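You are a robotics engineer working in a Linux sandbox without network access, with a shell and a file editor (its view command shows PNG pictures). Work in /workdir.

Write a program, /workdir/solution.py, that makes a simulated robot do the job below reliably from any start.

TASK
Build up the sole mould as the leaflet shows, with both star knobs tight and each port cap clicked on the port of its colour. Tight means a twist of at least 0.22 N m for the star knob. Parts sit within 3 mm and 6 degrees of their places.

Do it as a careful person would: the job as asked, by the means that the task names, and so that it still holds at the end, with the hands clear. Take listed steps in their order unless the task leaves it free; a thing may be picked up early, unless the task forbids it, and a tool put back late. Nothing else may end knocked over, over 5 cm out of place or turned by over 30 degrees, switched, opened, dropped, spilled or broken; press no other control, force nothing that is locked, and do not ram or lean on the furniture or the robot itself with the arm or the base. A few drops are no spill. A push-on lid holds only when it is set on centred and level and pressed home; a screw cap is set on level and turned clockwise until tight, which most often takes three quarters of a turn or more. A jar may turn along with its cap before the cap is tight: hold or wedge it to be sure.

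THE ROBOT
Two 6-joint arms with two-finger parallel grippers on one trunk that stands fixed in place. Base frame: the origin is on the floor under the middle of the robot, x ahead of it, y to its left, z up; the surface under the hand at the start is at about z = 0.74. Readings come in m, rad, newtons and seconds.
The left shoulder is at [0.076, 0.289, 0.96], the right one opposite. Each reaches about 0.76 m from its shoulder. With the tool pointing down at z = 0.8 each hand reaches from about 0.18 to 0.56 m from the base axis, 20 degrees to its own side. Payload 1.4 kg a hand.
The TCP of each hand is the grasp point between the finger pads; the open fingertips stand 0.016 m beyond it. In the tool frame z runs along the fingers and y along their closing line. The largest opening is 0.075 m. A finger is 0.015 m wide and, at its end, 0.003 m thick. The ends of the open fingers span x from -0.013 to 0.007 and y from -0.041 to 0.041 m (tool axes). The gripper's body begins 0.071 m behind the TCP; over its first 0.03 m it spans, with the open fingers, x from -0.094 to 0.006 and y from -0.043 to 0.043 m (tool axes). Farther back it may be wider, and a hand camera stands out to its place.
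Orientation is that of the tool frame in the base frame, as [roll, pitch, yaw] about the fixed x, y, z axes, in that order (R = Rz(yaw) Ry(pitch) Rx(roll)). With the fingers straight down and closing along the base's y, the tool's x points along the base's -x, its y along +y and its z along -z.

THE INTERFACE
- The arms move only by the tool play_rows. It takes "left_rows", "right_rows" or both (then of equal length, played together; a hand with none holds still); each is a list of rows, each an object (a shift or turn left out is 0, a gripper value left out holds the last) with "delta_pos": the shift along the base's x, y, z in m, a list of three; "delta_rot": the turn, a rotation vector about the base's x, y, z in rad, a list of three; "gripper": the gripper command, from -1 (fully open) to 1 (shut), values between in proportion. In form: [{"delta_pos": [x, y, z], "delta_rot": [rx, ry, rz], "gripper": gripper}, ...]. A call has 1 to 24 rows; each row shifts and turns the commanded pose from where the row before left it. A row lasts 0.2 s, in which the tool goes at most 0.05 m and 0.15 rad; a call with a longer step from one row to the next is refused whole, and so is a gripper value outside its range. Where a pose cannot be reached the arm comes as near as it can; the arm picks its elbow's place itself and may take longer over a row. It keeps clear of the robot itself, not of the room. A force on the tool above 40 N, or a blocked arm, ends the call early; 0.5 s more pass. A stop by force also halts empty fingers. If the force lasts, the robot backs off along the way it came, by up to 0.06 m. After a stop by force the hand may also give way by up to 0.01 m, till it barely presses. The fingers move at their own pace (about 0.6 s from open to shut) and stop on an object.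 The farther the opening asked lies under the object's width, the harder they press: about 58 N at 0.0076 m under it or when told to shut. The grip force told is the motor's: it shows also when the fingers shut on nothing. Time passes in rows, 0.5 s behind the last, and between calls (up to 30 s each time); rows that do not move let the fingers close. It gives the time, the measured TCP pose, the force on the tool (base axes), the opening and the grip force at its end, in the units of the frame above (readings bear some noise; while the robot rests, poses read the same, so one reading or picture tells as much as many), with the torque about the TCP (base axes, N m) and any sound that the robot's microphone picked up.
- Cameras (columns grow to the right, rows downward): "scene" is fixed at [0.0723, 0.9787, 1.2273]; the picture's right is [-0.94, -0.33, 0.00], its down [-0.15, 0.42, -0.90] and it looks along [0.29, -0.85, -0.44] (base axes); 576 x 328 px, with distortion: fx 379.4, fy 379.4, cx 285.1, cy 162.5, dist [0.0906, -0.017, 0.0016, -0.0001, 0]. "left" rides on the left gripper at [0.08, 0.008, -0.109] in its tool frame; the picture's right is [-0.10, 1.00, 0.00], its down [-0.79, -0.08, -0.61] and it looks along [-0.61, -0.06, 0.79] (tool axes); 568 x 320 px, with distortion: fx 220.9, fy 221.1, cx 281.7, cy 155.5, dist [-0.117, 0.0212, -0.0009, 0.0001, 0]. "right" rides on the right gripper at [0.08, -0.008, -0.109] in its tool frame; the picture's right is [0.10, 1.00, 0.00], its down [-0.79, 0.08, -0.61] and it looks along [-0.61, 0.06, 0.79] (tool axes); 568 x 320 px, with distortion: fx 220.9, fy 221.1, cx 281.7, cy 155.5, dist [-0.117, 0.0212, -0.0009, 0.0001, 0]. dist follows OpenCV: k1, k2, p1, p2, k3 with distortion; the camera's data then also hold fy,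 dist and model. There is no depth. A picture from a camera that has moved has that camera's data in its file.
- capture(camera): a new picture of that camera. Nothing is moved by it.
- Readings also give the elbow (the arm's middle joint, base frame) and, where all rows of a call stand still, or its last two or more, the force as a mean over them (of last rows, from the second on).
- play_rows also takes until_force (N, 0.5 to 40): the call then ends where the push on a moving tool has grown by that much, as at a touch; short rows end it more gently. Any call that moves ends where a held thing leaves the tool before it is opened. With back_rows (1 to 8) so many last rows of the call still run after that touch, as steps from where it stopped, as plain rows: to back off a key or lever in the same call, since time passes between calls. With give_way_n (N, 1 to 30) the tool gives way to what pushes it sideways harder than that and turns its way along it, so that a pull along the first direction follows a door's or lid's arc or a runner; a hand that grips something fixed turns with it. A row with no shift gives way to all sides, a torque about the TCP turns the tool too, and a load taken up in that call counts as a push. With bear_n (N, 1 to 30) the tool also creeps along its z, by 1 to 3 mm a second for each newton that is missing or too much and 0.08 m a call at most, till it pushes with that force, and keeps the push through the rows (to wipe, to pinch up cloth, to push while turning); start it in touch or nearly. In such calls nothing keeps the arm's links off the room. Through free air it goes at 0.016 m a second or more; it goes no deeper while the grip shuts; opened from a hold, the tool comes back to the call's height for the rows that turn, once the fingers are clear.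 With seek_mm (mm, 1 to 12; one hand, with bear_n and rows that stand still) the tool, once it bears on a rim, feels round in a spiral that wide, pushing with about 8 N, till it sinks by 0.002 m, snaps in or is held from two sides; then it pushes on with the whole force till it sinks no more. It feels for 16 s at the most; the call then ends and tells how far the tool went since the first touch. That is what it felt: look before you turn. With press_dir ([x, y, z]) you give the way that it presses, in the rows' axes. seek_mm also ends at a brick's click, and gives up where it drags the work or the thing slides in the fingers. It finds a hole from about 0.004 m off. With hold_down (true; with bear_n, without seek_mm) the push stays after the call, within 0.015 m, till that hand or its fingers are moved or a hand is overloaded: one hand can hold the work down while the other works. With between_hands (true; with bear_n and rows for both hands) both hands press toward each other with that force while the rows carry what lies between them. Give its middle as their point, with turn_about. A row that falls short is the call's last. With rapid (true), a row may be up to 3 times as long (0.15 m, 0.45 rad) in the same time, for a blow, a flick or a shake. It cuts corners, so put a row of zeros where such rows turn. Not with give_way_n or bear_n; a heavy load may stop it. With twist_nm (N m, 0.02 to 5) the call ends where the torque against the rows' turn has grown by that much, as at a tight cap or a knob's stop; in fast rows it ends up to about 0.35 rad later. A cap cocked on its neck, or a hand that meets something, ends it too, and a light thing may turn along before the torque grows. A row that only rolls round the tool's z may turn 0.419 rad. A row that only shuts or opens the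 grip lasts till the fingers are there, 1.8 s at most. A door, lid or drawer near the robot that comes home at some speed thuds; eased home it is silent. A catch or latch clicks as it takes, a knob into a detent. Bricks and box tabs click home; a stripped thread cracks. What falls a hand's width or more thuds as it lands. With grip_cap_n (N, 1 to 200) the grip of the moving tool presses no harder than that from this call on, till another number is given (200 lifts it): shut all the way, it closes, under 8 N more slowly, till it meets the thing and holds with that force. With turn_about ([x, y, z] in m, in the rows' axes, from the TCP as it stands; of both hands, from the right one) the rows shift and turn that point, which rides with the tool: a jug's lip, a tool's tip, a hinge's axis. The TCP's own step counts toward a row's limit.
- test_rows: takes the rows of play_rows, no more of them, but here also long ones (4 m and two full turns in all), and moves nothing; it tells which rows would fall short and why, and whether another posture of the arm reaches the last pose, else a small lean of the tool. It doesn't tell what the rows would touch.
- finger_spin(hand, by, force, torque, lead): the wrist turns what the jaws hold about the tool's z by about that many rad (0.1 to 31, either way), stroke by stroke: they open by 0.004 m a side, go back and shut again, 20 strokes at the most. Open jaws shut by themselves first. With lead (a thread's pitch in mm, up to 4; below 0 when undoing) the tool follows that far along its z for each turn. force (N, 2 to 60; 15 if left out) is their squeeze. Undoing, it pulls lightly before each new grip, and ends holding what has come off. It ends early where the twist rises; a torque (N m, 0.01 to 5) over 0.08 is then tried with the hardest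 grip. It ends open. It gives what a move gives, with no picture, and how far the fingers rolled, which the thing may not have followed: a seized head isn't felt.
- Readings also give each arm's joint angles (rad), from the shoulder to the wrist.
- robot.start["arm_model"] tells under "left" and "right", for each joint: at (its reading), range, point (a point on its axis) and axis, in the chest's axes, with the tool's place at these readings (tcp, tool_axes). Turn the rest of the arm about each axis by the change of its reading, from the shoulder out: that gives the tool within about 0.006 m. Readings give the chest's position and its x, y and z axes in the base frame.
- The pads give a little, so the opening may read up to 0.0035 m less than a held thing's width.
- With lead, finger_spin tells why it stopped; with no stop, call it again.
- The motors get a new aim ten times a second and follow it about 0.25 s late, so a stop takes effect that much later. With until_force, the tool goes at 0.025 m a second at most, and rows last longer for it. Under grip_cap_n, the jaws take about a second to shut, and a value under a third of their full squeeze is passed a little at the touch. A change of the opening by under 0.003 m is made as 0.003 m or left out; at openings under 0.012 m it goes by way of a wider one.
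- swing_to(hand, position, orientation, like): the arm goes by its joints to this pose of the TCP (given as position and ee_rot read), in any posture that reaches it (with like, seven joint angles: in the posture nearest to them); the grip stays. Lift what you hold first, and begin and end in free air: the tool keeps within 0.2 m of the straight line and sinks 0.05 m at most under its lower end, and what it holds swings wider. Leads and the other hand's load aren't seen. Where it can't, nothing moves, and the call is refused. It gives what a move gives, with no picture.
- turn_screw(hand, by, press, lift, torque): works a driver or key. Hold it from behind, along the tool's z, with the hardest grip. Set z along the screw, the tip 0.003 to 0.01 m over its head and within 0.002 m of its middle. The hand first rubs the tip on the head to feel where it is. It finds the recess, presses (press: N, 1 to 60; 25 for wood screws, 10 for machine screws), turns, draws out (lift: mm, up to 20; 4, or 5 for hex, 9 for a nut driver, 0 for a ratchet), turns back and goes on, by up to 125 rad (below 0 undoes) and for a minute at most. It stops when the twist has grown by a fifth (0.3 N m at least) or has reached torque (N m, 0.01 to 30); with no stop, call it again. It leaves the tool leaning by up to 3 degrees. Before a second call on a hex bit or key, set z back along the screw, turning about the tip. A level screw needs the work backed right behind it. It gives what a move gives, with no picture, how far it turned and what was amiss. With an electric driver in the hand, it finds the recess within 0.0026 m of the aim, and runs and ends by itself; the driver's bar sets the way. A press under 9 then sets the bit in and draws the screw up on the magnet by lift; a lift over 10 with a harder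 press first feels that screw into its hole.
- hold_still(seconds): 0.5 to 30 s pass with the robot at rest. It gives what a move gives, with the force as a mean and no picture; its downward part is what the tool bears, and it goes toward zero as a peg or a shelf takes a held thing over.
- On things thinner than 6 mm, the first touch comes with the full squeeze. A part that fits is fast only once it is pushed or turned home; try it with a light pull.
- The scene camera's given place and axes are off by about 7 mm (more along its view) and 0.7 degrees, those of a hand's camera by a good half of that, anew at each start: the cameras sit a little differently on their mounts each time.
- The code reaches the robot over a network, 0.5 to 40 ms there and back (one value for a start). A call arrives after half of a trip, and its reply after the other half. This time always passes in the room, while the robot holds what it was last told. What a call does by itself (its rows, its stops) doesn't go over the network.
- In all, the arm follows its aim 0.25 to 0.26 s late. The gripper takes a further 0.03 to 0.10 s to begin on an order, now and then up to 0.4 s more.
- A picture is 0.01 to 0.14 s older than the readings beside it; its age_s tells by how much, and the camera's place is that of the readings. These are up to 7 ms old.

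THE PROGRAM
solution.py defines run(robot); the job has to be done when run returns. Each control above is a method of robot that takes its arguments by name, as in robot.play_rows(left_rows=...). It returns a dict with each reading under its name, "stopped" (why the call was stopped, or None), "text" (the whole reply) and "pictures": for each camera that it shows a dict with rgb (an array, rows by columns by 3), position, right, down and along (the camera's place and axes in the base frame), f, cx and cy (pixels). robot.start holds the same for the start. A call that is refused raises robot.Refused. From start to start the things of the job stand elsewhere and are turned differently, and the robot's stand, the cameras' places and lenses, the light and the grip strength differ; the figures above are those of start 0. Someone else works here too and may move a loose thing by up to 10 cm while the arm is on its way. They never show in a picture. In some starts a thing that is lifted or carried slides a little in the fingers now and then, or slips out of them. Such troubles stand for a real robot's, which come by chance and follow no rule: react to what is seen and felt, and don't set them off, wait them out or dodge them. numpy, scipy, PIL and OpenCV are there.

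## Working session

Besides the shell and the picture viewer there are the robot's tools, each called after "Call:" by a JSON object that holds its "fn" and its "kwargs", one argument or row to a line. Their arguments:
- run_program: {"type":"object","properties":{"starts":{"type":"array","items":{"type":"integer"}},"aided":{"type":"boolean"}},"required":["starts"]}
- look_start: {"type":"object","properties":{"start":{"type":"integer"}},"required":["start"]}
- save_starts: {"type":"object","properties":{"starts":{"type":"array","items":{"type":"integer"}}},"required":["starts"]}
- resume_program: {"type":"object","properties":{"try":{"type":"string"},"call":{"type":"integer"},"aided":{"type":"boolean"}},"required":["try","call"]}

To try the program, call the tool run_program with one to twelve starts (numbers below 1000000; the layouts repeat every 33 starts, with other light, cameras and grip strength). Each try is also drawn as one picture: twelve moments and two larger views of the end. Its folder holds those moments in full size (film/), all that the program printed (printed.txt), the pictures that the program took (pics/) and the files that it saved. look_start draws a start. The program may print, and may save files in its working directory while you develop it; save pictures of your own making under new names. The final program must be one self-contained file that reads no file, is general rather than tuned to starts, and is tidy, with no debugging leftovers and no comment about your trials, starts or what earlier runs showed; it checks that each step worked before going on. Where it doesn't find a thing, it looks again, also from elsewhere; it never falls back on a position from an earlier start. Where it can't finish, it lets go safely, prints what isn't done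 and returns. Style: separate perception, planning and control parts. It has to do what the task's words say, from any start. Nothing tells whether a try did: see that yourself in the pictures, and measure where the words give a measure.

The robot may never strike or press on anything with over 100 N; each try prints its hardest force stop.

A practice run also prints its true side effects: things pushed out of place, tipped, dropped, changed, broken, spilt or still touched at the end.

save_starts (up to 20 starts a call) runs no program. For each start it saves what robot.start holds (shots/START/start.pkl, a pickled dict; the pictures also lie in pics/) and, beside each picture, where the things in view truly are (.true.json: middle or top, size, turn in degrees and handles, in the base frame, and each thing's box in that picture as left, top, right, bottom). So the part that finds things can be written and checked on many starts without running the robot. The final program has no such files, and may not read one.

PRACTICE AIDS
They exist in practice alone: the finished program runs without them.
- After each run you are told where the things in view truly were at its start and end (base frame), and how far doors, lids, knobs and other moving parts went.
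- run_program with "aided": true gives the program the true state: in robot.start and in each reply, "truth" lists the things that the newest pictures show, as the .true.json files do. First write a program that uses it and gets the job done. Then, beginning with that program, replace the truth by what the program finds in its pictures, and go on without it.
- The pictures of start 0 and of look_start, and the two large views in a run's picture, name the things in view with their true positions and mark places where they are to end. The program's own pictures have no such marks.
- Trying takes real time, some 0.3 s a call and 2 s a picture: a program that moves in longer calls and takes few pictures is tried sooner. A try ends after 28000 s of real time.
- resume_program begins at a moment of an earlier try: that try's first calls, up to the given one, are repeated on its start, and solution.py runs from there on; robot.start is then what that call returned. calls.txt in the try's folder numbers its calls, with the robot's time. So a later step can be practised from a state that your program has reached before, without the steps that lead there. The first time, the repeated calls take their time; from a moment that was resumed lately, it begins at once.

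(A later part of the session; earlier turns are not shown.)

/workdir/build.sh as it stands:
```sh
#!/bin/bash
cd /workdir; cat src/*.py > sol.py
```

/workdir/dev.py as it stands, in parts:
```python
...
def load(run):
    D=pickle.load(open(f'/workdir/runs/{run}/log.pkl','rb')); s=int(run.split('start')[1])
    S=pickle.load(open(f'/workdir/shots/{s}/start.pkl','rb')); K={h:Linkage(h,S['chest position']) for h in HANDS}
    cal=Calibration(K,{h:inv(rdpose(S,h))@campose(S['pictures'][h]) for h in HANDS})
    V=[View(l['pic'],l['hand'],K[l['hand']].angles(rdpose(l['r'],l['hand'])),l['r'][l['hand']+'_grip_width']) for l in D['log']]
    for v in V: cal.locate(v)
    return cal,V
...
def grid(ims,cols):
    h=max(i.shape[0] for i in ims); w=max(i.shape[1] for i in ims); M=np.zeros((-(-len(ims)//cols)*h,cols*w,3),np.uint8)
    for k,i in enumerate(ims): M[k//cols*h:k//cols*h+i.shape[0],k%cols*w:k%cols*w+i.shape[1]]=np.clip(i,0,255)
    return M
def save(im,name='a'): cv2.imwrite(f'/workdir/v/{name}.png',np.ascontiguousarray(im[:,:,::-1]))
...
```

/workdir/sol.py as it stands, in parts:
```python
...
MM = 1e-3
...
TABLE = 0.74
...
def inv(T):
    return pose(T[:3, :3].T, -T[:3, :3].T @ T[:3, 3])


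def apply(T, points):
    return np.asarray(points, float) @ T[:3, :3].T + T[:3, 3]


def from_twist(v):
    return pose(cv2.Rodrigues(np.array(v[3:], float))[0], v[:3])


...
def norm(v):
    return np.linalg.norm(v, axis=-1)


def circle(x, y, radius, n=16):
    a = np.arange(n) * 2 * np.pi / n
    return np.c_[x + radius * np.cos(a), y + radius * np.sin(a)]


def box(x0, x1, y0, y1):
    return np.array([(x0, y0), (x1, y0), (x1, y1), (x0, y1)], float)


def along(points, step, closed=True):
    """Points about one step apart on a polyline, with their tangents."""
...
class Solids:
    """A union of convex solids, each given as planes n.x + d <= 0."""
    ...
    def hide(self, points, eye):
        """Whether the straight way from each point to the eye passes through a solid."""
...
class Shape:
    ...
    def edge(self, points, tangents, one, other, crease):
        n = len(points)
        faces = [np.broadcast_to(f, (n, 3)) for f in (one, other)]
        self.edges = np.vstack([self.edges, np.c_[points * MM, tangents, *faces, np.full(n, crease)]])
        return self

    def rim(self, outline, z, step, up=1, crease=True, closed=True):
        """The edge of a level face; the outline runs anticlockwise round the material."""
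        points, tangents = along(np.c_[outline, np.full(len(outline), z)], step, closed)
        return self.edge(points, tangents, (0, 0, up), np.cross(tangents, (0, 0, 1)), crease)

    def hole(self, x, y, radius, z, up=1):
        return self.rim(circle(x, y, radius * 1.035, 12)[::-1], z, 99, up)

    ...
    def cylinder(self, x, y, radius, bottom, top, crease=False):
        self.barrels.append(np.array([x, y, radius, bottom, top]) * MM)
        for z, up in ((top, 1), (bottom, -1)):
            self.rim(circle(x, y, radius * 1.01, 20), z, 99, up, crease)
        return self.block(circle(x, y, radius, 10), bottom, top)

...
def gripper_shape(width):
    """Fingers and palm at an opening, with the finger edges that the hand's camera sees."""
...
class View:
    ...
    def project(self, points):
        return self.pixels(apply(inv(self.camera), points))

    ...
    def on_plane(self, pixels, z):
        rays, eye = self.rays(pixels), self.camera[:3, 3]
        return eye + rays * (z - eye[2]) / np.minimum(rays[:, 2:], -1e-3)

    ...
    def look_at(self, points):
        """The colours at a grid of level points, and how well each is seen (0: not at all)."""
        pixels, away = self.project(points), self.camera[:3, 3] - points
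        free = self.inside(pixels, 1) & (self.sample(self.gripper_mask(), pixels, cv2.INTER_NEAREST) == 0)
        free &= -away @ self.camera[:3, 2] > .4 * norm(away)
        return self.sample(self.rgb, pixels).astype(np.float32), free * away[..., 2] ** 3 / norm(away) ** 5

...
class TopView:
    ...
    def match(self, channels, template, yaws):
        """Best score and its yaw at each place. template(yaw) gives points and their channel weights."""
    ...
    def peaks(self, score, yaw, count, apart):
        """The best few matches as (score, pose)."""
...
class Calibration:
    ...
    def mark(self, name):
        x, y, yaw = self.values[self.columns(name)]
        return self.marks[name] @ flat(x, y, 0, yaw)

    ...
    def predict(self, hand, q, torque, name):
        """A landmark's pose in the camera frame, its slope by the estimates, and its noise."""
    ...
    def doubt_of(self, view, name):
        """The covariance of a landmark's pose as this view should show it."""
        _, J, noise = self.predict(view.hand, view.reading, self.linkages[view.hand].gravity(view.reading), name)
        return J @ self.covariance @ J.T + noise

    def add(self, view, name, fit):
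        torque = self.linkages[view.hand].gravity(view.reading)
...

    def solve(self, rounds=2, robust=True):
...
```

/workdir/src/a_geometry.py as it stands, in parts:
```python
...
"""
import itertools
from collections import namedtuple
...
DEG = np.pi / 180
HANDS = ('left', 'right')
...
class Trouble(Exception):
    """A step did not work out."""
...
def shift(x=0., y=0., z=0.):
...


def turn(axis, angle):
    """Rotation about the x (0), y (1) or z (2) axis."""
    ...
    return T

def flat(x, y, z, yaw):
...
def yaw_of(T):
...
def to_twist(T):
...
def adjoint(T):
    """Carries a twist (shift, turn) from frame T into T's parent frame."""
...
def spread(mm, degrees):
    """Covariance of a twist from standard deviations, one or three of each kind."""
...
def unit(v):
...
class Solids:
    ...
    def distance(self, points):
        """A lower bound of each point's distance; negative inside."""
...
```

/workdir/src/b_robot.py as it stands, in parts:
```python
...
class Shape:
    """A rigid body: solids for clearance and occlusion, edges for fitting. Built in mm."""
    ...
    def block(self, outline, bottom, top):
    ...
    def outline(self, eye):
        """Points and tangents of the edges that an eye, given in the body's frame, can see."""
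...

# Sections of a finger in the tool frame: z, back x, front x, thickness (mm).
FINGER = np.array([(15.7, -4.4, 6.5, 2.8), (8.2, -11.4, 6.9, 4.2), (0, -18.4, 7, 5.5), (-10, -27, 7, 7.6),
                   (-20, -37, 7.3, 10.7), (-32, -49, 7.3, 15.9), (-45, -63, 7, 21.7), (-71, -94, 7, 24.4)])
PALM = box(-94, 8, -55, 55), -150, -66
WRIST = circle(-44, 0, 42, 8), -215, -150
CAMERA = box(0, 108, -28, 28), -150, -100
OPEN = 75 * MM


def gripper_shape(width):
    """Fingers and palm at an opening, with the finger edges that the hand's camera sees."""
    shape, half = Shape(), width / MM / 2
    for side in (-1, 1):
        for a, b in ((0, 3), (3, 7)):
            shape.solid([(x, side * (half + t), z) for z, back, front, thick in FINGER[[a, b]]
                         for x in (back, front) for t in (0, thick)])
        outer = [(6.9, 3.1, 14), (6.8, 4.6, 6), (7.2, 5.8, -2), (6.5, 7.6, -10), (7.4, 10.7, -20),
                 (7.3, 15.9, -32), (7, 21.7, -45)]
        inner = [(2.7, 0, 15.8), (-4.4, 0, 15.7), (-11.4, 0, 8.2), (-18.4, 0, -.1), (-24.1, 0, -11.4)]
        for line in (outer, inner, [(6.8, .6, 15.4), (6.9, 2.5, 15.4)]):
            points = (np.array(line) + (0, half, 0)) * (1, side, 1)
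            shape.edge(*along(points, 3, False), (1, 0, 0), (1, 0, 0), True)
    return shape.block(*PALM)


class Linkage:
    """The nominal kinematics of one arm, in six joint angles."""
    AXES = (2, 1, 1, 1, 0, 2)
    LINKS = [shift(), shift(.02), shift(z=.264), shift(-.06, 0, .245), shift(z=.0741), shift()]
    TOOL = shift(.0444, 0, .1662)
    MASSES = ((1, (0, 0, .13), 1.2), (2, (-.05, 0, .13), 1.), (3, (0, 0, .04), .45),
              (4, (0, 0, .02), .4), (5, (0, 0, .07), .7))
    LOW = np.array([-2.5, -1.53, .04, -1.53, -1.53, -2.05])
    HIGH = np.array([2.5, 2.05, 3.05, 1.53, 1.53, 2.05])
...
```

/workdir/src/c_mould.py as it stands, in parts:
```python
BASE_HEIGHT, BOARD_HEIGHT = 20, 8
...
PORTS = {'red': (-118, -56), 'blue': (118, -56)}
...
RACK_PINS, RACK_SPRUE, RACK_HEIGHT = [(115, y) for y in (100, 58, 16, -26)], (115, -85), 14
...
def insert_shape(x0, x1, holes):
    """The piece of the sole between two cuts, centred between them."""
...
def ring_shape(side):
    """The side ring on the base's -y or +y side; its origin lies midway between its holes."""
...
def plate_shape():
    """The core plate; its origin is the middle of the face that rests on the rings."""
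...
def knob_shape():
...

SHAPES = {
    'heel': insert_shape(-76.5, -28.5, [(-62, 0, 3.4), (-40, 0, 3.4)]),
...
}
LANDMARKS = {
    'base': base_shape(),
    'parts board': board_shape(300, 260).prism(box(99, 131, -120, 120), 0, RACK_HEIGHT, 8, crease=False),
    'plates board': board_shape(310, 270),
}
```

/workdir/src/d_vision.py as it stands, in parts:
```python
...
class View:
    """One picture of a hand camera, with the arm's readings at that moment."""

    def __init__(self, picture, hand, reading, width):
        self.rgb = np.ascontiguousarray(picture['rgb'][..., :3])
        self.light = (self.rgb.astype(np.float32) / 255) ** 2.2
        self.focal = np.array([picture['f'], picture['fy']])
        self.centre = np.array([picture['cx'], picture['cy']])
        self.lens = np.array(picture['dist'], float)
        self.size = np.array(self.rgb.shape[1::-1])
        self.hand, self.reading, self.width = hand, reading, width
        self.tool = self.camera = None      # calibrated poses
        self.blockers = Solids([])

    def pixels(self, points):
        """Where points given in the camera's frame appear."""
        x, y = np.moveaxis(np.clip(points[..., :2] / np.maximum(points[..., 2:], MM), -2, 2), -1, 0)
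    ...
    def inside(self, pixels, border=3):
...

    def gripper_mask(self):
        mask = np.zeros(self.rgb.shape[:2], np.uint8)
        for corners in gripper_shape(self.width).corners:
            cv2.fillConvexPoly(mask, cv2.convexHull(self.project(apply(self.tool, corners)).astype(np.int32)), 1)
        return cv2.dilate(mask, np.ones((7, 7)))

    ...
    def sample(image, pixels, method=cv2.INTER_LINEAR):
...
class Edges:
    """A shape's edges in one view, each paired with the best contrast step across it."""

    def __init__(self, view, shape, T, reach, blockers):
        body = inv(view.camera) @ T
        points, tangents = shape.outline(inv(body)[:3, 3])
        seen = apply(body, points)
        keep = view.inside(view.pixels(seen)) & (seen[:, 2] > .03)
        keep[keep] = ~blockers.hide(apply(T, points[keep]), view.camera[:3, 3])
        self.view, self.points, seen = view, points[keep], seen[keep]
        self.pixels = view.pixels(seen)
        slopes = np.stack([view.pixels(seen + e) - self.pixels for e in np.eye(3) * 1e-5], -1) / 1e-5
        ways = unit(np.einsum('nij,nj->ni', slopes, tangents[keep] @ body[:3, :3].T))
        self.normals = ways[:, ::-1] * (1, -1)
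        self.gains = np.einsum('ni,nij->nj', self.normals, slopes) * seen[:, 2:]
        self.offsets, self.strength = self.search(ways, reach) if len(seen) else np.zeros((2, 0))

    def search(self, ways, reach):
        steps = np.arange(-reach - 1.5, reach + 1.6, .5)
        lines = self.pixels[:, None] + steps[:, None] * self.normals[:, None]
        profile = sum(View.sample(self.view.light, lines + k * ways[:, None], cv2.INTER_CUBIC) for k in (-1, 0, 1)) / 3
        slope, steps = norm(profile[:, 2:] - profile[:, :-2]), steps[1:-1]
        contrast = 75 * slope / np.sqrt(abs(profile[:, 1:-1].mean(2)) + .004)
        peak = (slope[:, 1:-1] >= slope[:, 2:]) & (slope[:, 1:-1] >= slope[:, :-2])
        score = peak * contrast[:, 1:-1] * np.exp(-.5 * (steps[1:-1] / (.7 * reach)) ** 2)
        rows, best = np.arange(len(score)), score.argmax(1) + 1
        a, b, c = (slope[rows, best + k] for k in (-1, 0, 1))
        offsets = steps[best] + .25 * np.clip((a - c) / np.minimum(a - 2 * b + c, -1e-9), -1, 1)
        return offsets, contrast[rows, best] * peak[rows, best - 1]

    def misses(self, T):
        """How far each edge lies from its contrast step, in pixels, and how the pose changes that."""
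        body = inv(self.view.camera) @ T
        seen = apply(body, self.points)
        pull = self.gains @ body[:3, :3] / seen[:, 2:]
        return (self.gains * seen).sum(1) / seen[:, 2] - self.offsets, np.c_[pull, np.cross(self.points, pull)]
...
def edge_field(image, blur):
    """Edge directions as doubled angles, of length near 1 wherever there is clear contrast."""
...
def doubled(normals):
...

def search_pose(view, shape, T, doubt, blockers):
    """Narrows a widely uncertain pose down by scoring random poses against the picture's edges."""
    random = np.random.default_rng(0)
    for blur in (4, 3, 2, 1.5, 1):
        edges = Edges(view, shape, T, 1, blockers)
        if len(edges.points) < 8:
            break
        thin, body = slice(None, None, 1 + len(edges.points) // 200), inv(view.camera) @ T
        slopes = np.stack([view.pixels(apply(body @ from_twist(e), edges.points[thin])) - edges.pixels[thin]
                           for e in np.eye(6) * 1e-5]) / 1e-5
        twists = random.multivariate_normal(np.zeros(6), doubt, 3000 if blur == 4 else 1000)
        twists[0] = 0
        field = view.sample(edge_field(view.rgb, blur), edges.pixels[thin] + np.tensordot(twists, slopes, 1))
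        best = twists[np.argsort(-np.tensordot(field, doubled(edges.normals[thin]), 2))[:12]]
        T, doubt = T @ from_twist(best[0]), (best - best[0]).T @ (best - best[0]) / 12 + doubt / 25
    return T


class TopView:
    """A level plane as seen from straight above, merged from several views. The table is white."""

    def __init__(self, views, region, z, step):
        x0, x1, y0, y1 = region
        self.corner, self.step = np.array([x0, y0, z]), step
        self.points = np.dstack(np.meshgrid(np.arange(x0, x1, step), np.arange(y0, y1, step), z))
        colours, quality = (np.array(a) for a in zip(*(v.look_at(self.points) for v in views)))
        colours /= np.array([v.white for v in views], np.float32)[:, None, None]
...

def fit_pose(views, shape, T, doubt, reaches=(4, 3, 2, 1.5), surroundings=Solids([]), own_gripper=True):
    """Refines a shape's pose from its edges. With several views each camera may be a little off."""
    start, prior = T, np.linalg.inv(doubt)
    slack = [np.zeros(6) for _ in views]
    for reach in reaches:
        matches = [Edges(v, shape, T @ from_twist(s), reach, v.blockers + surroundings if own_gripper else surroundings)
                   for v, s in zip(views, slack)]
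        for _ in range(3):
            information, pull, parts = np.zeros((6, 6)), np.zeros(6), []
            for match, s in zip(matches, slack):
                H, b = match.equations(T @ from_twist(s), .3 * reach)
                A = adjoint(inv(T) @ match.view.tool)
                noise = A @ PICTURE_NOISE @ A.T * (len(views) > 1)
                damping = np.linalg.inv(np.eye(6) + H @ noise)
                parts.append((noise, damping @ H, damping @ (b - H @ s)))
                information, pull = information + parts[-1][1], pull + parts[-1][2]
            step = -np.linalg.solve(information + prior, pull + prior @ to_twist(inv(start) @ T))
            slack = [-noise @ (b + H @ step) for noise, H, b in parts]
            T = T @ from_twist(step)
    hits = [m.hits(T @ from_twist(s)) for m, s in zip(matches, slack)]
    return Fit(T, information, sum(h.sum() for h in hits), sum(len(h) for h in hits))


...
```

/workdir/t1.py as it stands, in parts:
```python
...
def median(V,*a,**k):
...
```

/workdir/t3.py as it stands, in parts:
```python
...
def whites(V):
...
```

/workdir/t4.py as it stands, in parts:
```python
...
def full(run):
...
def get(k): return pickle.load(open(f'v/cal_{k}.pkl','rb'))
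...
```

View /workdir/v/a.png

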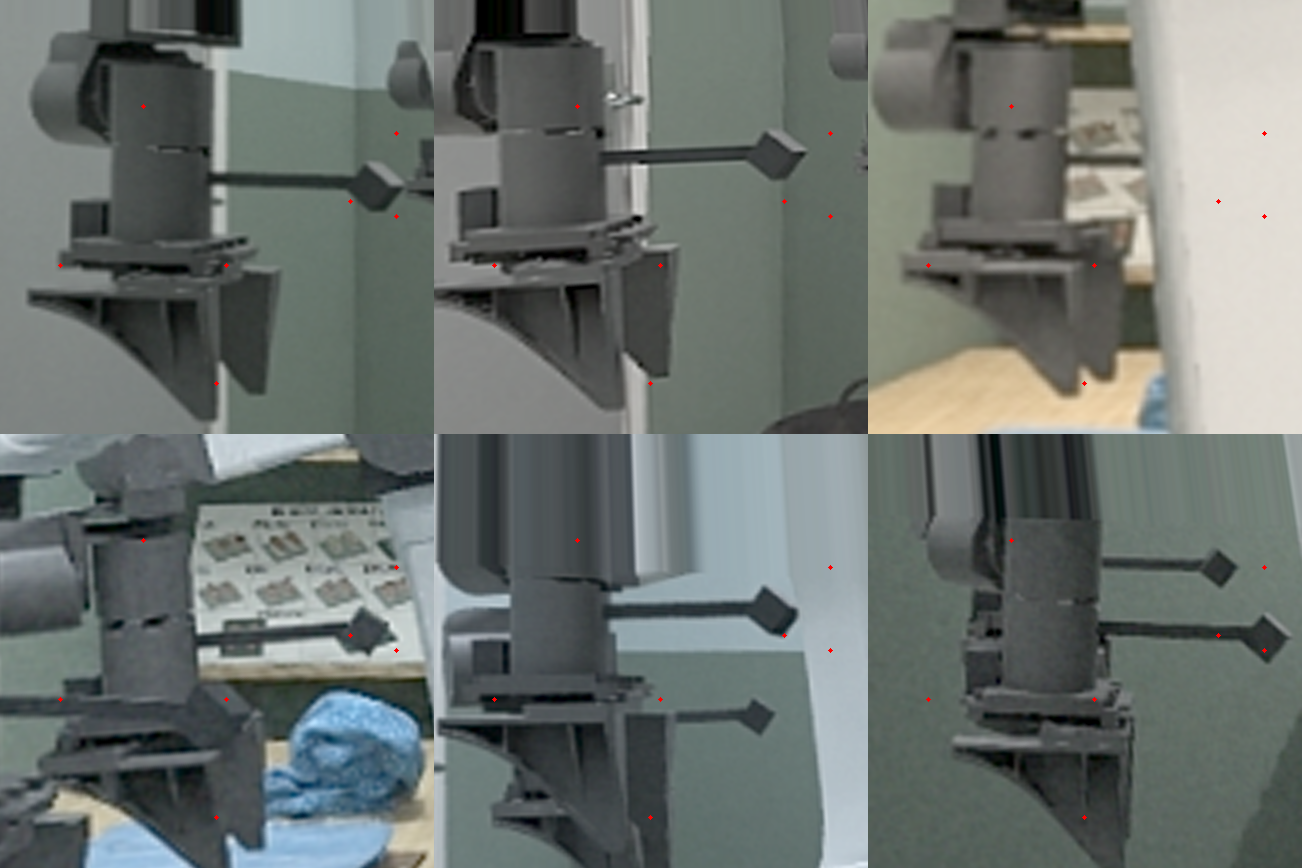

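```bash
cd /workdir; python - <<'E'
s=open('src/b_robot.py').read()
a=s.index('# Sections of a finger'); b=s.index('def gripper_shape')
s=s[:a]+'''# Sections of a finger in the tool frame: z, back x, front x, thickness (mm).
FINGER = np.array([(15.7, -4.4, 6.5, 2.8), (8.2, -11.4, 6.9, 4.2), (0, -18.4, 7, 5.5), (-10, -27, 7, 7.6),
                   (-20, -37, 7.3, 10.7), (-32, -49, 7.3, 15.9), (-45, -63, 7, 21.7), (-57, -97, 7, 24.4),
                   (-71, -97, 7, 24.4)])
PALM = box(-94, 8, -55, 55), -105, -66
OPEN = 75 * MM


'''+s[b:]
s=s.replace("for a, b in ((0, 3), (3, 7)):","for a, b in ((0, 3), (3, 6), (6, 7), (7, 8)):")
s=s.replace('''class Linkage:''','''def gripper_skin(width):
    """Points on the fingers, the palm, the wrist and the camera, dense enough to test clearance with."""
    points = []
    for z in (15.7, 12, 8, 4, 0, -5, -10, -16, -23, -30, -37, -45, -51, -57, -68):
        back, front, thick = (np.interp(-z, -FINGER[:, 0], FINGER[:, k]) for k in (1, 2, 3))
        corners = [(back, 0), (front, 0), (front, thick), (back, thick * (1 if z < -50 else .6))]
        section = np.vstack([corners, along(corners, 14)[0]]) + (0, width / MM / 2)
        points += [(x, side * y, z) for x, y in section for side in (-1, 1)]
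    points += [(x, y, -66) for x in np.linspace(-98, 10, 10) for y in np.linspace(-55, 55, 10)]
    points += [(*p, z) for p in along(box(-100, 14, -58, 58), 16)[0] for z in (-85, -105)]
    points += [(*p, z) for p in circle(-44, 0, 40, 14) for z in (-130, -160, -190)]
    points += [(x, y, z) for x, z in ((72, -112), (80, -106), (89, -100), (97, -109), (105, -120), (86, -136), (50, -116),
                                      (30, -116)) for y in (-22, -11, 0, 11, 22)]
    return np.array(points) * MM


class Linkage:''')
s+='''

PLATFORM = Shape().block(box(-150, 170, -460, 460), 800, 872).block(box(-150, 115, -365, 365), 872, 1060)
'''
open('src/b_robot.py','w').write(s)

s=open('src/d_vision.py').read()
s=s.replace('''        self.light = (self.rgb.astype(np.float32) / 255) ** 2.2
''','')
s=s.replace('''    """One picture of a hand camera, with the arm's readings at that moment."""

    def __init__(self, picture, hand, reading, width):''','''    """One picture of a hand camera, with the arm's readings at that moment."""
    LIGHT = np.linspace(0, 1, 256, dtype=np.float32) ** 2.2

    def __init__(self, picture, hand, reading, width):''')
s=s.replace('''        self.blockers = Solids([])

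    def pixels''','''        self.blockers = Solids([])
        self.white = None                   # the table's colour

    def pixels''')
s=s.replace('''        profile = sum(View.sample(self.view.light, lines + k * ways[:, None], cv2.INTER_CUBIC) for k in (-1, 0, 1)) / 3
''','''        image, corner = self.view.crop(lines, 4)
        light = cv2.LUT(image, View.LIGHT)
        profile = sum(View.sample(light, lines - corner + k * ways[:, None], cv2.INTER_CUBIC) for k in (-1, 0, 1)) / 3
''')
s=s.replace('''    def gripper_mask(self):''','''    def shows(self, points, surroundings=Solids([])):
        seen = apply(inv(self.camera), points)
        shown = self.inside(self.pixels(seen)) & (seen[:, 2] > np.maximum(.03, .4 * norm(seen)))
        shown[shown] = ~surroundings.hide(points[shown], self.camera[:3, 3])
        return shown

    def crop(self, pixels, border):
        """The part of the picture round some pixels, and its corner."""
        pixels = pixels.reshape(-1, 2)
        low = np.clip(pixels.min(0) - border, 0, self.size - 8).astype(int)
        high = np.clip(pixels.max(0) + border, low + 8, self.size).astype(int)
        return self.rgb[low[1]:high[1], low[0]:high[0]], low

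    def gripper_mask(self):''')
s=s.replace('''    def __init__(self, view, shape, T, reach, blockers):
        body = inv(view.camera) @ T
        points, tangents = shape.outline(inv(body)[:3, 3])
        seen = apply(body, points)
        keep = view.inside(view.pixels(seen)) & (seen[:, 2] > .03)
        keep[keep] = ~blockers.hide(apply(T, points[keep]), view.camera[:3, 3])
        self.view, self.points, seen = view, points[keep], seen[keep]
''','''    def __init__(self, view, shape, T, blockers):
        body = inv(view.camera) @ T
        points, tangents = shape.outline(inv(body)[:3, 3])
        keep = view.shows(apply(T, points), blockers)
        self.view, self.points, seen = view, points[keep], apply(body, points[keep])
''')
s=s.replace('''        self.gains = np.einsum('ni,nij->nj', self.normals, slopes) * seen[:, 2:]
        self.offsets, self.strength = self.search(ways, reach) if len(seen) else np.zeros((2, 0))

    def search(self, ways, reach):
        steps''','''        self.gains = np.einsum('ni,nij->nj', self.normals, slopes) * seen[:, 2:]
        self.slopes = slopes @ body[:3, :3]
        self.offsets, self.strength = np.zeros((2, len(seen)))

    def agreement(self, twists, blur):
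        """For each small displacement of the shape, how many of its edges meet like edges in the picture."""
        if not len(self.points):
            return np.zeros(len(twists))
        thin = 1 + len(self.points) // 150
        slopes, points = self.slopes[::thin], self.points[::thin]
        slopes = np.dstack([slopes, np.cross(points[:, None], slopes)]).astype(np.float32)
        pixels = self.pixels[::thin] + np.tensordot(np.float32(twists), slopes, (1, 2))
        image, corner = self.view.crop(pixels, 3 * blur + 3)
        field = View.sample(edge_field(image, blur), pixels - corner)
        return thin * np.tensordot(field, doubled(self.normals[::thin]), 2)

    def pair(self, reach):
        """Looks for the contrast steps within so many pixels."""
        if not len(self.points):
            return self
        ways, steps''')
s=s.replace("ways, steps = np.arange(-reach - 1.5, reach + 1.6, .5)","ways, steps = self.normals[:, ::-1] * (-1, 1), np.arange(-reach - 1.5, reach + 1.6, .5)")
s=s.replace('''        offsets = steps[best] + .25 * np.clip((a - c) / np.minimum(a - 2 * b + c, -1e-9), -1, 1)
        return offsets, contrast[rows, best] * peak[rows, best - 1]
''','''        self.offsets = steps[best] + .25 * np.clip((a - c) / np.minimum(a - 2 * b + c, -1e-9), -1, 1)
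        self.strength = contrast[rows, best] * peak[rows, best - 1]
        return self
''')
a=s.index('def search_pose'); b=s.index('class TopView')
s=s[:a]+'''def search_pose(views, shape, T, doubt, surroundings=Solids([]), blurs=(4, 3, 2, 1.5, 1), own_gripper=True):
    """Narrows a widely uncertain pose down by scoring random poses against the pictures' edges."""
    random = np.random.default_rng(0)
    for blur in blurs:
        twists = random.multivariate_normal(np.zeros(6), doubt, 3000 if blur == blurs[0] else 1000)
        twists[0] = 0
        score = sum(Edges(v, shape, T, v.blockers + surroundings if own_gripper else surroundings).agreement(twists, blur)
                    for v in views)
        best = twists[np.argsort(-score, kind='stable')[:12]]
        T, doubt = T @ from_twist(best[0]), (best - best[0]).T @ (best - best[0]) / 12 + doubt / 25
    return T


'''+s[b:]
s=s.replace('''def fit_pose(views, shape, T, doubt, reaches=(4, 3, 2, 1.5), surroundings=Solids([]), own_gripper=True):''','''def fit_pose(views, shape, T, doubt, surroundings=Solids([]), reaches=(4, 3, 2, 1.5), own_gripper=True):''')
s=s.replace('''        matches = [Edges(v, shape, T @ from_twist(s), reach, v.blockers + surroundings if own_gripper else surroundings)
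''','''        matches = [Edges(v, shape, T @ from_twist(s), v.blockers + surroundings if own_gripper else surroundings).pair(reach)
''')
open('src/d_vision.py','w').write(s)
E
grep -n "def search_pose" -A3 src/d_vision.py | head; cat > m13.py <<'E'
from dev import *
import t4
ims=[]
for s in (2,26,6,17,23,31):
    cal,V=t4.get(s); t4.whites(V)
    top=TopView(V,(.4,.8,-.3,.6),TABLE,.003); c=top.colour
    f=np.dstack([(np.log(c[...,0]/c[...,2]))*900+100,c[...,1]*150,c[...,1]*150])
    ims.append(np.rot90(f[::-1]))
save(cv2.resize(grid(ims,2),None,fx=1.8,fy=1.8))
E
./build.sh; python m13.py
```

```text
156:def search_pose(views, shape, T, doubt, surroundings=Solids([]), blurs=(4, 3, 2, 1.5, 1), own_gripper=True):
157-    """Narrows a widely uncertain pose down by scoring random poses against the pictures' edges."""
158-    random = np.random.default_rng(0)
159-    for blur in blurs:
```

View /workdir/v/a.png

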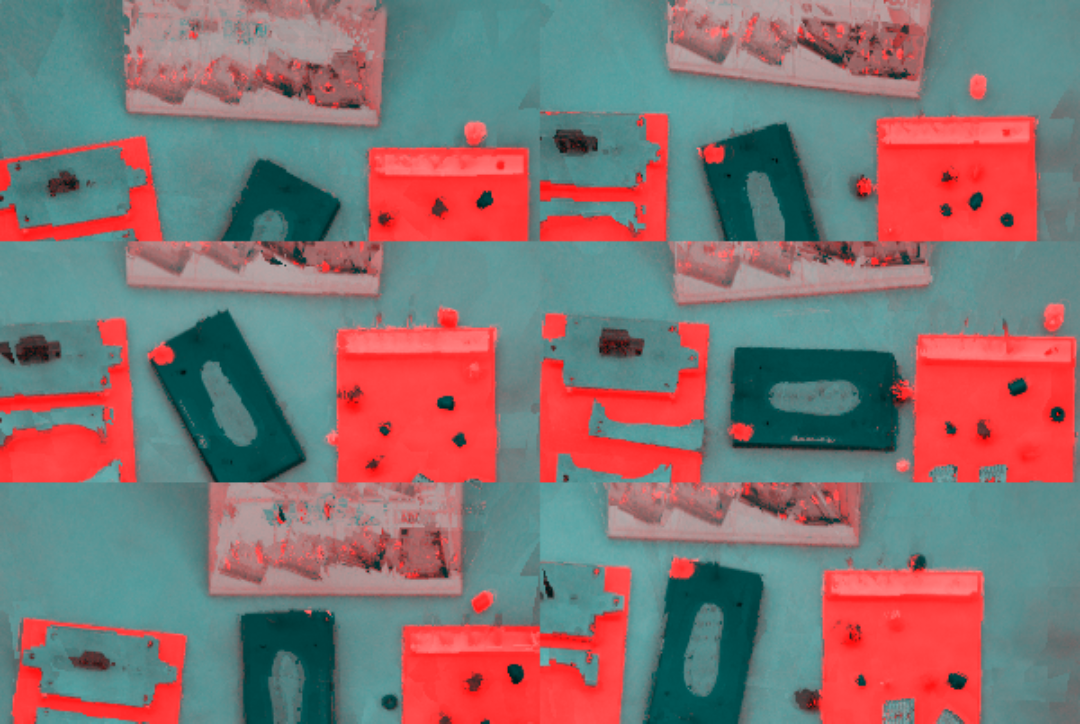

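```bash
cd /workdir; python - <<'E'
s=open('src/c_mould.py').read()
a=s.index('SHAPES = {'); b=s.index('LANDMARKS = {')
s=s[:a]+'''def leaflet_shape():
    """The leaflet on its stand, as steps; its origin is the middle of its lower edge."""
    shape = Shape()
    for k in range(15):
        shape.block(box(10 * k - 4, 170, -216, 216), 0, 20 * k + 22)
    return shape


class Kind:
    """What the parts of one kind have in common.

    symmetry: how many turns about its z axis look alike (0: round). rests: the pitches, in degrees,
    at which it can lie on a level surface. grips: across which faces it is held, as middle, turn of the
    closing line from its y axis, and width. force: the squeeze that it is held with.
    """

    def __init__(self, shape, paint, symmetry, rests, grips, force=60, mass=0.):
        self.shape, self.paint, self.symmetry, self.force, self.mass = shape, paint, symmetry, force, mass
        self.rests = np.array(rests) * DEG
        self.grips = [(shift(*np.array(middle) * MM) @ turn(2, yaw * DEG), width * MM) for middle, yaw, width in grips]
        self.corners = np.vstack(shape.corners)
        self.middle = (self.corners.min(0) + self.corners.max(0)) / 2
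        self.radius = norm(self.corners - self.middle).max()
        self.body = np.vstack([.7 * corners + .3 * corners.mean(0) for corners in shape.corners[:14]])

    def resting(self, x, y, level, yaw, pitch):
        """Its pose when it lies with its middle over a point."""
        R = turn(2, yaw) @ turn(1, -pitch)
        middle = apply(R, self.middle)
        return shift(x - middle[0], y - middle[1], level - apply(R, self.corners)[:, 2].min()) @ R

    def yaws(self, pitch, step):
        """The turns about the vertical that look different at that pitch."""
        repeats = self.symmetry if abs(np.sin(pitch)) < .1 else 1
        return np.arange(0, 2 * np.pi / repeats - 1e-6, step) if repeats else [0.]


def round_grips(width, *heights):
    return [((0, 0, z), 0, width) for z in heights]


def cap_kind(colour):
    shape = Shape().cylinder(0, 0, 9, 0, 24).hole(0, 0, 4.5, 0, -1)
    return Kind(shape, colour, 0, (0, 90, 180), round_grips(18, 13, 17), force=25)


KINDS = {
    'heel': Kind(insert_shape(-76.5, -28.5, [(-62, 0, 3.4), (-40, 0, 3.4)]), 'metal', 1, (0,), [((9, 0, 7), 0, 44.5)]),
    'waist': Kind(insert_shape(-27.5, 21.5, [(-18, 0, 3.4), (-3, 0, 7.35), (12, 0, 3.4)]), 'metal', 1, (0,),
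                  [((0, -.3, 7), 0, 52)]),
    'toe': Kind(insert_shape(22.5, 76.5, [(34, 3, 3.4), (60, 3, 3.4)]), 'metal', 1, (0,), [((-13, .4, 7), 0, 57)]),
    'vent': Kind(Shape().cylinder(0, 0, 6.8, 1, 13.5).rim(circle(0, 0, 3.5, 8), 13.5, 99), 'brass', 0, (0, 90, 180),
                 round_grips(13.8, 7, 10)),
    'pin': Kind(Shape().cylinder(0, 0, 5, 1.5, 56.5), 'steel', 0, (0, 90), round_grips(10, 34, 44)),
    'outer ring': Kind(ring_shape(-1), 'metal', 1, (0,), [((0, 1.7, 19), 0, 29.5)], mass=.45),
    'inner ring': Kind(ring_shape(1), 'metal', 1, (0,), [((0, -2, 19), 0, 30)], mass=.45),
    'plate': Kind(plate_shape(), 'metal', 1, (0,), [((0, 0, 29), 0, 15)], mass=.6),
    'sprue': Kind(Shape().cylinder(0, 0, 6, .5, 8).cylinder(0, 0, 12, 8, 22).hole(0, 0, 7, 22), 'brass', 0, (0, 90, 180),
                  round_grips(24, 15)),
    'collar': Kind(Shape().cylinder(0, 0, 12, 0, 8).hole(0, 0, 4.5, 8).hole(0, 0, 4.5, 0, -1), 'slate', 0, (0, 90),
                   round_grips(24, 5)),
    'knob': Kind(knob_shape(), 'black', 5, (0, 58, 90, 180), [((.95, 0, 18.5), 90, 34.1), ((0, 0, 18.5), 0, 35)]),
    'red cap': cap_kind('red'),
    'blue cap': cap_kind('blue'),
}
LEAFLET = leaflet_shape()
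'''+s[b:]
open('src/c_mould.py','w').write(s)
E
cat > src/e_scene.py <<'E'


# Ranges of log(red / green), log(blue / green) and log(green), all relative to the table's colour.
PAINTS = {
    'metal': [(-.04, .08), (-.04, .08), (-1., .8)],
    'steel': [(-.04, .2), (-.27, .08), (-1.1, .5)],
    'brass': [(.07, .4), (-1.6, -.42), (-1.2, .5)],
    'slate': [(-.11, -.01), (.05, .17), (-1.3, -.4)],
    'black': [(-.06, .09), (-.06, .09), (-3, -.85)],
    'red': [(.65, 2.5), (-.5, .4), (-3, 0)],
    'blue': [(-2, -.35), (.33, 1.5), (-2, .2)],
    'wood': [(.12, .45), (-.42, -.12), (-1.5, .2)],
    'paper': [(.02, .09), (-.12, -.025), (-.5, .4)],
}


def likeness(colours, paint):
    """How well colours, taken relative to the table's, match a paint: from 0 to 1."""
    red, green, blue = np.moveaxis(np.log(colours + .02), -1, 0)
    low, high = np.array(PAINTS[paint]).T
    features = np.stack([red - green, blue - green, green], -1)
    excess = (features - np.clip(features, low, high)) / np.minimum((high - low) / 4, .1)
    return np.exp(-.5 * (excess ** 2).sum(-1))


def grid_points(x0, x1, y0, y1, step, z=0.):
    return np.dstack(np.meshgrid(np.arange(x0, x1 + step / 2, step), np.arange(y0, y1 + step / 2, step), z)).reshape(-1, 3)


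def doubt_about(T, point, mm, degrees):
    """A doubt given in the base's axes about a point of a body, as the covariance of the body's twist."""
    A = adjoint(inv(T) @ shift(*apply(T, point)))
    return A @ spread(np.array(mm), np.array(degrees)) @ A.T


class Relief:
    """The height of some bodies above each place of the table."""
    CORNER, STEP, CELLS = np.array([-.2, -.8]), 2 * MM, (900, 600)

    def __init__(self, bodies):
        self.height = np.full(self.CELLS, TABLE, np.float32)
        for shape, T in bodies:
            for corners in shape.corners:
                points = apply(T, corners)
                cells = np.clip((points[:, :2] - self.CORNER) / self.STEP, 0, np.array(self.CELLS[::-1]) - 1)
                low, high = cells.min(0).astype(int), cells.max(0).astype(int) + 2
                patch = self.height[low[1]:high[1], low[0]:high[0]]
                layer = np.zeros_like(patch)
                cv2.fillConvexPoly(layer, cv2.convexHull(np.int32((cells - low) * 16)), float(points[:, 2].max()), shift=4)
                np.maximum(patch, layer, out=patch)

    def widened(self, margin):
        n = 2 * round(margin / self.STEP) + 1
        wider = copy.copy(self)
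        wider.height = cv2.dilate(self.height, cv2.getStructuringElement(cv2.MORPH_ELLIPSE, (n, n)))
        return wider

    def at(self, points):
        x, y = (np.clip((points[..., k] - self.CORNER[k]) / self.STEP + .5, 0, self.CELLS[1 - k] - 1).astype(np.int32)
                for k in (0, 1))
        return self.height[y, x]

    def clearance(self, poses, points):
        """For each pose, the least height of some points of that frame above the relief."""
        points = np.float32(np.c_[points, np.ones(len(points))])
        least = [np.zeros(0)]
        for k in range(0, len(poses), 400):
            placed = (np.float32(poses[k:k + 400, :3]) @ points.T).transpose(0, 2, 1)
            least.append((placed[..., 2] - self.at(placed)).min(1))
        return np.concatenate(least)

    def levels(self, points):
        """The heights under some points, the most frequent first, without the rare ones."""
        heights, counts = np.unique(self.at(points), return_counts=True)
        return [float(heights[k]) for k in np.argsort(-counts)[:3] if counts[k] > .04 * len(points)]


class Part:
    """One part of the mould. Its pose is None while it is not known; once seated it follows the base."""

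    def __init__(self, kind):
        self.name, self.kind = kind, KINDS[kind]
        self.pose = self.seat = self.hand = None


Find = namedtuple('Find', 'score pose share paint')


class Scene:
    """What is known of the table, and how that is read from the hand cameras' pictures."""
    REGION = (.14, .78, -.46, .8)

    def __init__(self, calibration, kinds):
        self.calibration, self.parts = calibration, [Part(kind) for kind in kinds]
        self.leaflet, self.whites = None, {}

    @property
    def base(self):
        return self.calibration.mark('base')

    def pose_of(self, part):
        return part.pose if part.seat is None else self.base @ part.seat

    def fixtures(self):
        marks = [(LANDMARKS[name], self.calibration.mark(name)) for name in self.calibration.marks]
        return marks + [(part.kind.shape, self.pose_of(part)) for part in self.parts if part.seat is not None]

    def bodies(self, but=None):
        loose = [p for p in self.parts if p is not but and p.pose is not None and p.seat is None and not p.hand]
        return self.fixtures() + [(p.kind.shape, p.pose) for p in loose]

    def relief(self, but=None):
        return Relief(self.bodies(but) + [(PLATFORM, np.eye(4))] + [(LEAFLET, self.leaflet)] * (self.leaflet is not None))

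    def surroundings(self, point, radius, but=None):
        """The solids near a point that may hide something there."""
        pieces = []
        for shape, T in self.bodies(but):
            pieces += [planes @ inv(T) + (0, 0, 0, .3 * MM) for corners, planes in zip(shape.corners, shape.solids.pieces)
                       if (planes @ np.r_[apply(inv(T), point), 1]).max() < radius + .05]
        return Solids(pieces)

    def locate(self, views):
        for view in views:
            self.calibration.locate(view)
            view.white = self.whites.get(view.hand)

    # ---- the landmarks, and the calibration that they give -----------------------------

    def calibrate(self, views):
        self.locate(views)
        for hand in HANDS:
            self.sight_fingers([v for v in views if v.hand == hand])
        self.calibration.solve(2, robust=False)
        self.locate(views)
        self.find_base(views)
        self.whites = {hand: self.table_colour([v for v in views if v.hand == hand]) for hand in HANDS}
        self.locate(views)
        self.find_boards(views)
        for _ in range(3):
            del self.calibration.sightings[len(HANDS):]
            for view, name in itertools.product(views, LANDMARKS):
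                fit = fit_pose([view], LANDMARKS[name], self.calibration.mark(name), spread(2, .5), reaches=(5, 3, 2, 1.5))
                if fit.hits > max(20, .4 * fit.edges):
                    self.calibration.add(view, name, fit)
            self.calibration.solve(3)
            self.locate(views)
        self.find_leaflet(views)

    def sight_fingers(self, views):
        """The fingers stay put in a hand's pictures, while all else changes."""
        view = copy.copy(views[0])
        view.rgb = np.sort([v.rgb for v in views], 0)[int(.8 * len(views))]
        shape, doubt = gripper_shape(view.width), self.calibration.doubt_of(view, 'fingers')
        T = search_pose([view], shape, view.tool, doubt, own_gripper=False)
        self.calibration.add(view, 'fingers', fit_pose([view], shape, T, doubt, own_gripper=False))

    @staticmethod
    def table_colour(views):
        colours = []
        for view in views:
            colour, quality = view.look_at(grid_points(.25, .65, -.35, .6, .01, TABLE)[None])
            colour = colour[quality > 0]
            if len(colour):
                colours.append(np.median(colour[colour[:, 1] >= np.percentile(colour[:, 1], 70)], 0))
        return np.median(colours, 0)

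    @staticmethod
    def base_fits(view):
        """Good fits of the base that start from a red and a blue spot at the ports' distance."""
        red, green, blue = np.moveaxis(view.rgb.astype(float), 2, 0)
        spots = []
        for mask in ((red > 1.9 * green) & (red > 1.6 * blue) & (red > 60), (blue > 2 * red) & (blue > 1.4 * green) & (blue > 60)):
            _, _, stats, middles = cv2.connectedComponentsWithStats(mask.astype(np.uint8))
            spots.append([m for m, area in zip(middles[1:], stats[1:, 4]) if 15 <= area <= 1500])
        for pair in itertools.product(*spots):
            a, b = view.on_plane(pair, TABLE + BASE_HEIGHT * MM)
            if abs(norm(b - a) / norm(np.subtract(*PORTS.values()) * MM) - 1) < .15:
                T = flat(*(a + b) / 2, np.arctan2(*(b - a)[1::-1])) @ shift(y=-PORTS['red'][1] * MM)
                T = search_pose([view], LANDMARKS['base'], T, spread(np.array([4, 4, 12]), np.array([3, 3, 1.5])))
                fit = fit_pose([view], LANDMARKS['base'], T, spread(20, 5), reaches=(6, 4, 3, 2, 1.5))
                if fit.hits > max(80, .75 * fit.edges):
                    yield fit

    def find_base(self, views):
        calibration, shape = self.calibration, LANDMARKS['base']
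        fits = {view: fit for view in views for fit in self.base_fits(view)}
        if not fits:
            raise Trouble('the mould base is not in sight')
        best = max(fits.values(), key=lambda fit: fit.hits).pose
        calibration.marks['base'] = flat(*best[:2, 3], TABLE + BASE_HEIGHT * MM, yaw_of(best))
        for view, fit in fits.items():
            calibration.add(view, 'base', fit)
        calibration.solve(3, robust=False)
        calibration.solve(2)
        shown = {view: len(Edges(view, shape, self.base, view.blockers).points) for view in views if view not in fits}
        for view in sorted((v for v in shown if shown[v] >= 40), key=shown.get, reverse=True):
            calibration.locate(view)
            doubt = calibration.doubt_of(view, 'base')
            T = search_pose([view], shape, self.base, doubt) if np.trace(doubt[:3, :3]) > (2 * MM) ** 2 else self.base
            fit = fit_pose([view], shape, T, 4 * doubt + spread(1, .3), reaches=(5, 3, 2, 1.5))
            if fit.hits > max(30, .6 * fit.edges):
                calibration.add(view, 'base', fit)
                calibration.solve(1)
        calibration.solve(3)

    def find_boards(self, views):
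        top = TopView(views, self.REGION, TABLE + BOARD_HEIGHT * MM, 4 * MM)
        wood = likeness(top.colour, 'wood') > .5
        channels = np.dstack([wood, wood & (top.colour[..., 0] > .75)])
        for name, has_rack in (('parts board', True), ('plates board', False)):
            x, y, _ = LANDMARKS[name].corners[0].max(0)
            points = grid_points(-x - .014, x + .014, -y - .014, y + .014, top.step)
            inside = (abs(points[:, :2]) < (x, y)).all(1)
            weights = np.c_[np.where(inside, 1, -2), 4 * has_rack * inside * (abs(points[:, 0] - RACK_SPRUE[0] * MM) < .015)]
            score, yaw = top.match(channels, lambda a: (apply(turn(2, a), points), weights),
                                   np.arange(-90, 270 if has_rack else 90, 2) * DEG)
            T = top.peaks(score, yaw, 1, .1)[0][1]
            T = fit_pose(views, LANDMARKS[name], T, doubt_about(T, (0, 0, 0), (5, 5, .01), (.01, .01, 3)),
                         reaches=(8, 6, 4, 3, 2)).pose
            self.calibration.marks[name] = flat(*T[:2, 3], top.corner[2], yaw_of(T))
            channels[(abs(apply(inv(T), top.points)[..., :2]) < (x + .02, y + .02)).all(-1)] = 0

    def find_leaflet(self, views):
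        top = TopView(views, (.4, .85, *self.REGION[2:]), TABLE, 4 * MM)
        points = grid_points(-.03, .03, -.24, .24, top.step)
        weights = np.where((points[:, :1] > 0) & (abs(points[:, 1:2]) < .21), 1., -1.)
        score, yaw = top.match(likeness(top.colour, 'paper')[..., None], lambda a: (apply(turn(2, a), points), weights),
                               np.arange(-40, 41) * DEG)
        score, T = top.peaks(score, yaw, 1, .1)[0]
        self.leaflet = T if score > .15 * (weights > 0).sum() else None

    # ---- the loose parts -----------------------------------------------------------------

    def best_views(self, views, kind, point, surroundings, count=5):
        """A few near views that show a place, from as different sides as there are."""
        probes = point + np.vstack([np.eye(3), -np.eye(3)[:2]]) * .7 * kind.radius * (1, 1, .3)
        worth = {v: v.shows(probes, v.blockers + surroundings).mean() ** 2 / norm(v.camera[:3, 3] - point) ** 2 for v in views}
        chosen = []
        while len(chosen) < count and worth and max(worth.values()) > 0:
            chosen.append(max(worth, key=worth.get))
            del worth[chosen[-1]]
            for view in worth:
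                worth[view] *= min(1, .5 + norm(unit(view.camera[:3, 3] - point) - unit(chosen[-1].camera[:3, 3] - point)))
        return chosen

    @staticmethod
    def judge(views, kind, fit, surroundings):
        """Rates a fit by its edges and by the colour within them."""
        points, colours = apply(fit.pose, kind.body), [np.zeros((1, 3))]
        for view in views:
            shown = points[view.shows(points, view.blockers + surroundings)]
            if len(shown):
                colours.append(view.sample(view.rgb, view.project(shown)[None])[0] / view.white)
        paint = likeness(np.vstack(colours), kind.paint).mean()
        return Find((fit.hits - .4 * fit.edges) * paint, fit.pose, fit.hits / max(fit.edges, 12), paint)

    def settle_fit(self, views, kind, T, surroundings, ground):
        """Fits a part that rests near pose T. On uneven ground it may lean."""
        corners = apply(T, kind.corners)
        level = np.ptp(ground.widened(4 * MM).at(corners)) < MM and abs(corners[:, 2].min() - ground.at(corners[0])) < 2 * MM
        finds = [fit_pose(views, kind.shape, T, doubt_about(T, kind.middle, (3, 3, .4), (.4, .4, 8)), surroundings)]
        if not level:
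            lean = min(12., .012 / kind.radius / DEG / 2)
            doubt = doubt_about(T, kind.middle, (2.5, 2.5, 3), (lean, lean, min(5., lean)))
            T = search_pose(views, kind.shape, T, doubt, surroundings, (2.5, 1.5, 1))
            finds.append(fit_pose(views, kind.shape, T, doubt, surroundings, (3, 2, 1.5)))
        flat_find, *leaning = (self.judge(views, kind, fit, surroundings) for fit in finds)
        return leaning[0] if leaning and leaning[0].score > 1.1 * flat_find.score + 2 else flat_find

    def examine(self, views, part, spot, yaw, ground):
        """The best account of a part lying within a centimetre of a spot."""
        kind = part.kind
        levels = ground.levels(spot * (1, 1, 0) + grid_points(-1, 1, -1, 1, .25) * min(kind.radius, .04))
        point = np.r_[spot[:2], levels[0] + kind.middle[2]]
        surroundings = self.surroundings(point, kind.radius, part)
        views = self.best_views(views, kind, point, surroundings)
        shifts, guesses = grid_points(-9, 9, -9, 9, 1.5) * MM, []
        for level, pitch in itertools.product(levels, kind.rests):
            step = min(15 * DEG, 4 * MM / kind.radius)
            for a in kind.yaws(pitch, step) if yaw is None else yaw + step * np.arange(-1, 2):
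                T = kind.resting(*spot[:2], level, a, pitch)
                edges = [Edges(v, kind.shape, T, v.blockers + surroundings) for v in views[:3]]
                twists = np.c_[shifts @ T[:3, :3], 0 * shifts]
                score = sum((e.agreement(twists, 1.2) - .2 * len(e.points) for e in edges), 0 * shifts[:, 0])
                guesses.append((score.max(), shift(*shifts[score.argmax()]) @ T))
        guesses.sort(key=lambda guess: -guess[0])
        finds = [self.settle_fit(views, kind, T, surroundings, ground) for score, T in guesses[:3] if score > .6 * guesses[0][0] > 0]
        return max(finds, key=lambda find: find.score, default=None)

    def spots(self, tops, kind):
        """Places, with yaws where they tell, at which a top view looks like a part of this kind."""
        top = min(tops, key=lambda t: abs(t.corner[2] - TABLE - BOARD_HEIGHT * MM - kind.top))
        if kind.paint != 'metal':
            like = np.float32(likeness(top.colour, kind.paint) * top.free)
            response = cv2.GaussianBlur(like, (0, 0), 2) - cv2.GaussianBlur(like, (0, 0), 9)
            yield from ((T[:3, 3], None) for score, T in top.peaks(response, 0 * response, 6, .02) if score > .2)
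        if kind.paint in ('metal', 'steel', 'slate'):
            pitch = np.pi / 2 * (kind.paint == 'steel')

            def template(yaw):
                T = kind.resting(0, 0, 0, yaw, pitch)
                points, tangents = kind.shape.outline(apply(inv(T), (0, 0, 1)))
                return apply(T, points), -doubled((tangents @ T[:3, :3].T)[:, :2]) / len(points)

            score, yaw = top.match(edge_field(170 * top.colour, 1.2), template, kind.yaws(pitch, 3.5 * MM / kind.radius))
            yield from ((T[:3, 3], yaw_of(T) if kind.symmetry else None)
                        for score, T in top.peaks(score * top.free, yaw, 4, .02) if score > .2)

    def top_views(self, views, region):
        tops = [TopView(views, region, TABLE + z * MM, 2 * MM) for z in (16, 29)]
        for top in tops:
            top.free = top.seen.copy()
            if self.leaflet is not None:
                x, y, _ = np.moveaxis(apply(inv(self.leaflet), top.points), -1, 0)
                top.free &= (x < 0) | (abs(y) > .25)
            for port in PORTS.values():
                top.free &= norm((apply(inv(self.base), top.points) - np.r_[port, 0] * MM)[..., :2]) > .016
        return tops
E
sed -i 's/^import itertools/import copy\nimport itertools/' src/a_geometry.py
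python - <<'E'
s=open('/workdir/src/c_mould.py').read()
s=s.replace("""        self.body = np""","""        self.top = np.median(shape.edges[:, 2][shape.edges[:, 8] > 0])
        self.body = np""")
open('/workdir/src/c_mould.py','w').write(s)
E
./build.sh
cat > u1.py <<'E'
from dev import *
import sys
RUNS={0:'007_start0',5:'008_start5',15:'008_start15',18:'008_start18',**{s:f'012_start{s}' for s in (2,6,17,23,26,29,31,32)}}
ALL=['heel','waist','toe','vent']+['pin']*4+['outer ring','inner ring','plate','sprue']+['collar']*2+['knob']*2+['red cap','blue cap']
def chis(cal):
    out=[]
    for hand,q,torque,name,seen,I in cal.sightings:
        E,J,N=cal.predict(hand,q,torque,name); m=to_twist(inv(seen)@E); W=np.linalg.solve(np.eye(6)+I@N,I); out.append(m@W@m)
    return len(out),np.percentile(out,[50,80,95])
def gets(s): return pickle.load(open(f'v/sc_{s}.pkl','rb'))
if __name__=='__main__':
  for s in map(int,sys.argv[1:]):
    t=time.time(); cal,V=load(RUNS[s]); sc=Scene(cal,ALL); sc.calibrate(V)
    print(s,len(V),chis(cal),'leaflet',None if sc.leaflet is None else (sc.leaflet[:2,3]*1e3,round(yaw_of(sc.leaflet)/DEG)),round(time.time()-t))
    pickle.dump((sc,V),open(f'v/sc_{s}.pkl','wb'))
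E
(python u1.py 0 5 15 18 2 6 & python u1.py 17 23 26 29 31 32; wait)
```

```text
17 27 (70, array([ 7.2, 14.9, 49.8])) leaflet (array([708., 164.]), 4) 14
23 27 (72, array([ 7.8, 17.8, 43.5])) leaflet (array([608.,  40.]), 0) 10
26 27 (72, array([ 8. , 24.8, 47.1])) leaflet (array([656., 176.]), -7) 12
29 27 (65, array([ 7.3, 11.9, 21. ])) leaflet (array([552.,  84.]), 11) 10
31 27 (69, array([ 9.1, 22.5, 51.9])) leaflet (array([700., 276.]), -2) 13
32 27 (69, array([ 9.1, 16.3, 28.3])) leaflet (array([604., 192.]), -4) 10
0 41 (101, array([ 6.9, 12.5, 20.8])) leaflet (array([620., 236.]), -5) 18
5 66 (148, array([10.9, 20. , 49.1])) leaflet (array([624.,  68.]), 0) 26
15 66 (156, array([ 8.7, 16. , 32.2])) leaflet (array([656.,  60.]), 1) 24
18 66 (153, array([ 9.1, 16.3, 27.8])) leaflet (array([616., 108.]), -4) 21
2 27 (67, array([11. , 17.4, 47.5])) leaflet (array([600., 176.]), -3) 9
6 27 (74, array([ 8.9, 21.9, 53.2])) leaflet (array([716., 176.]), -2) 8
```

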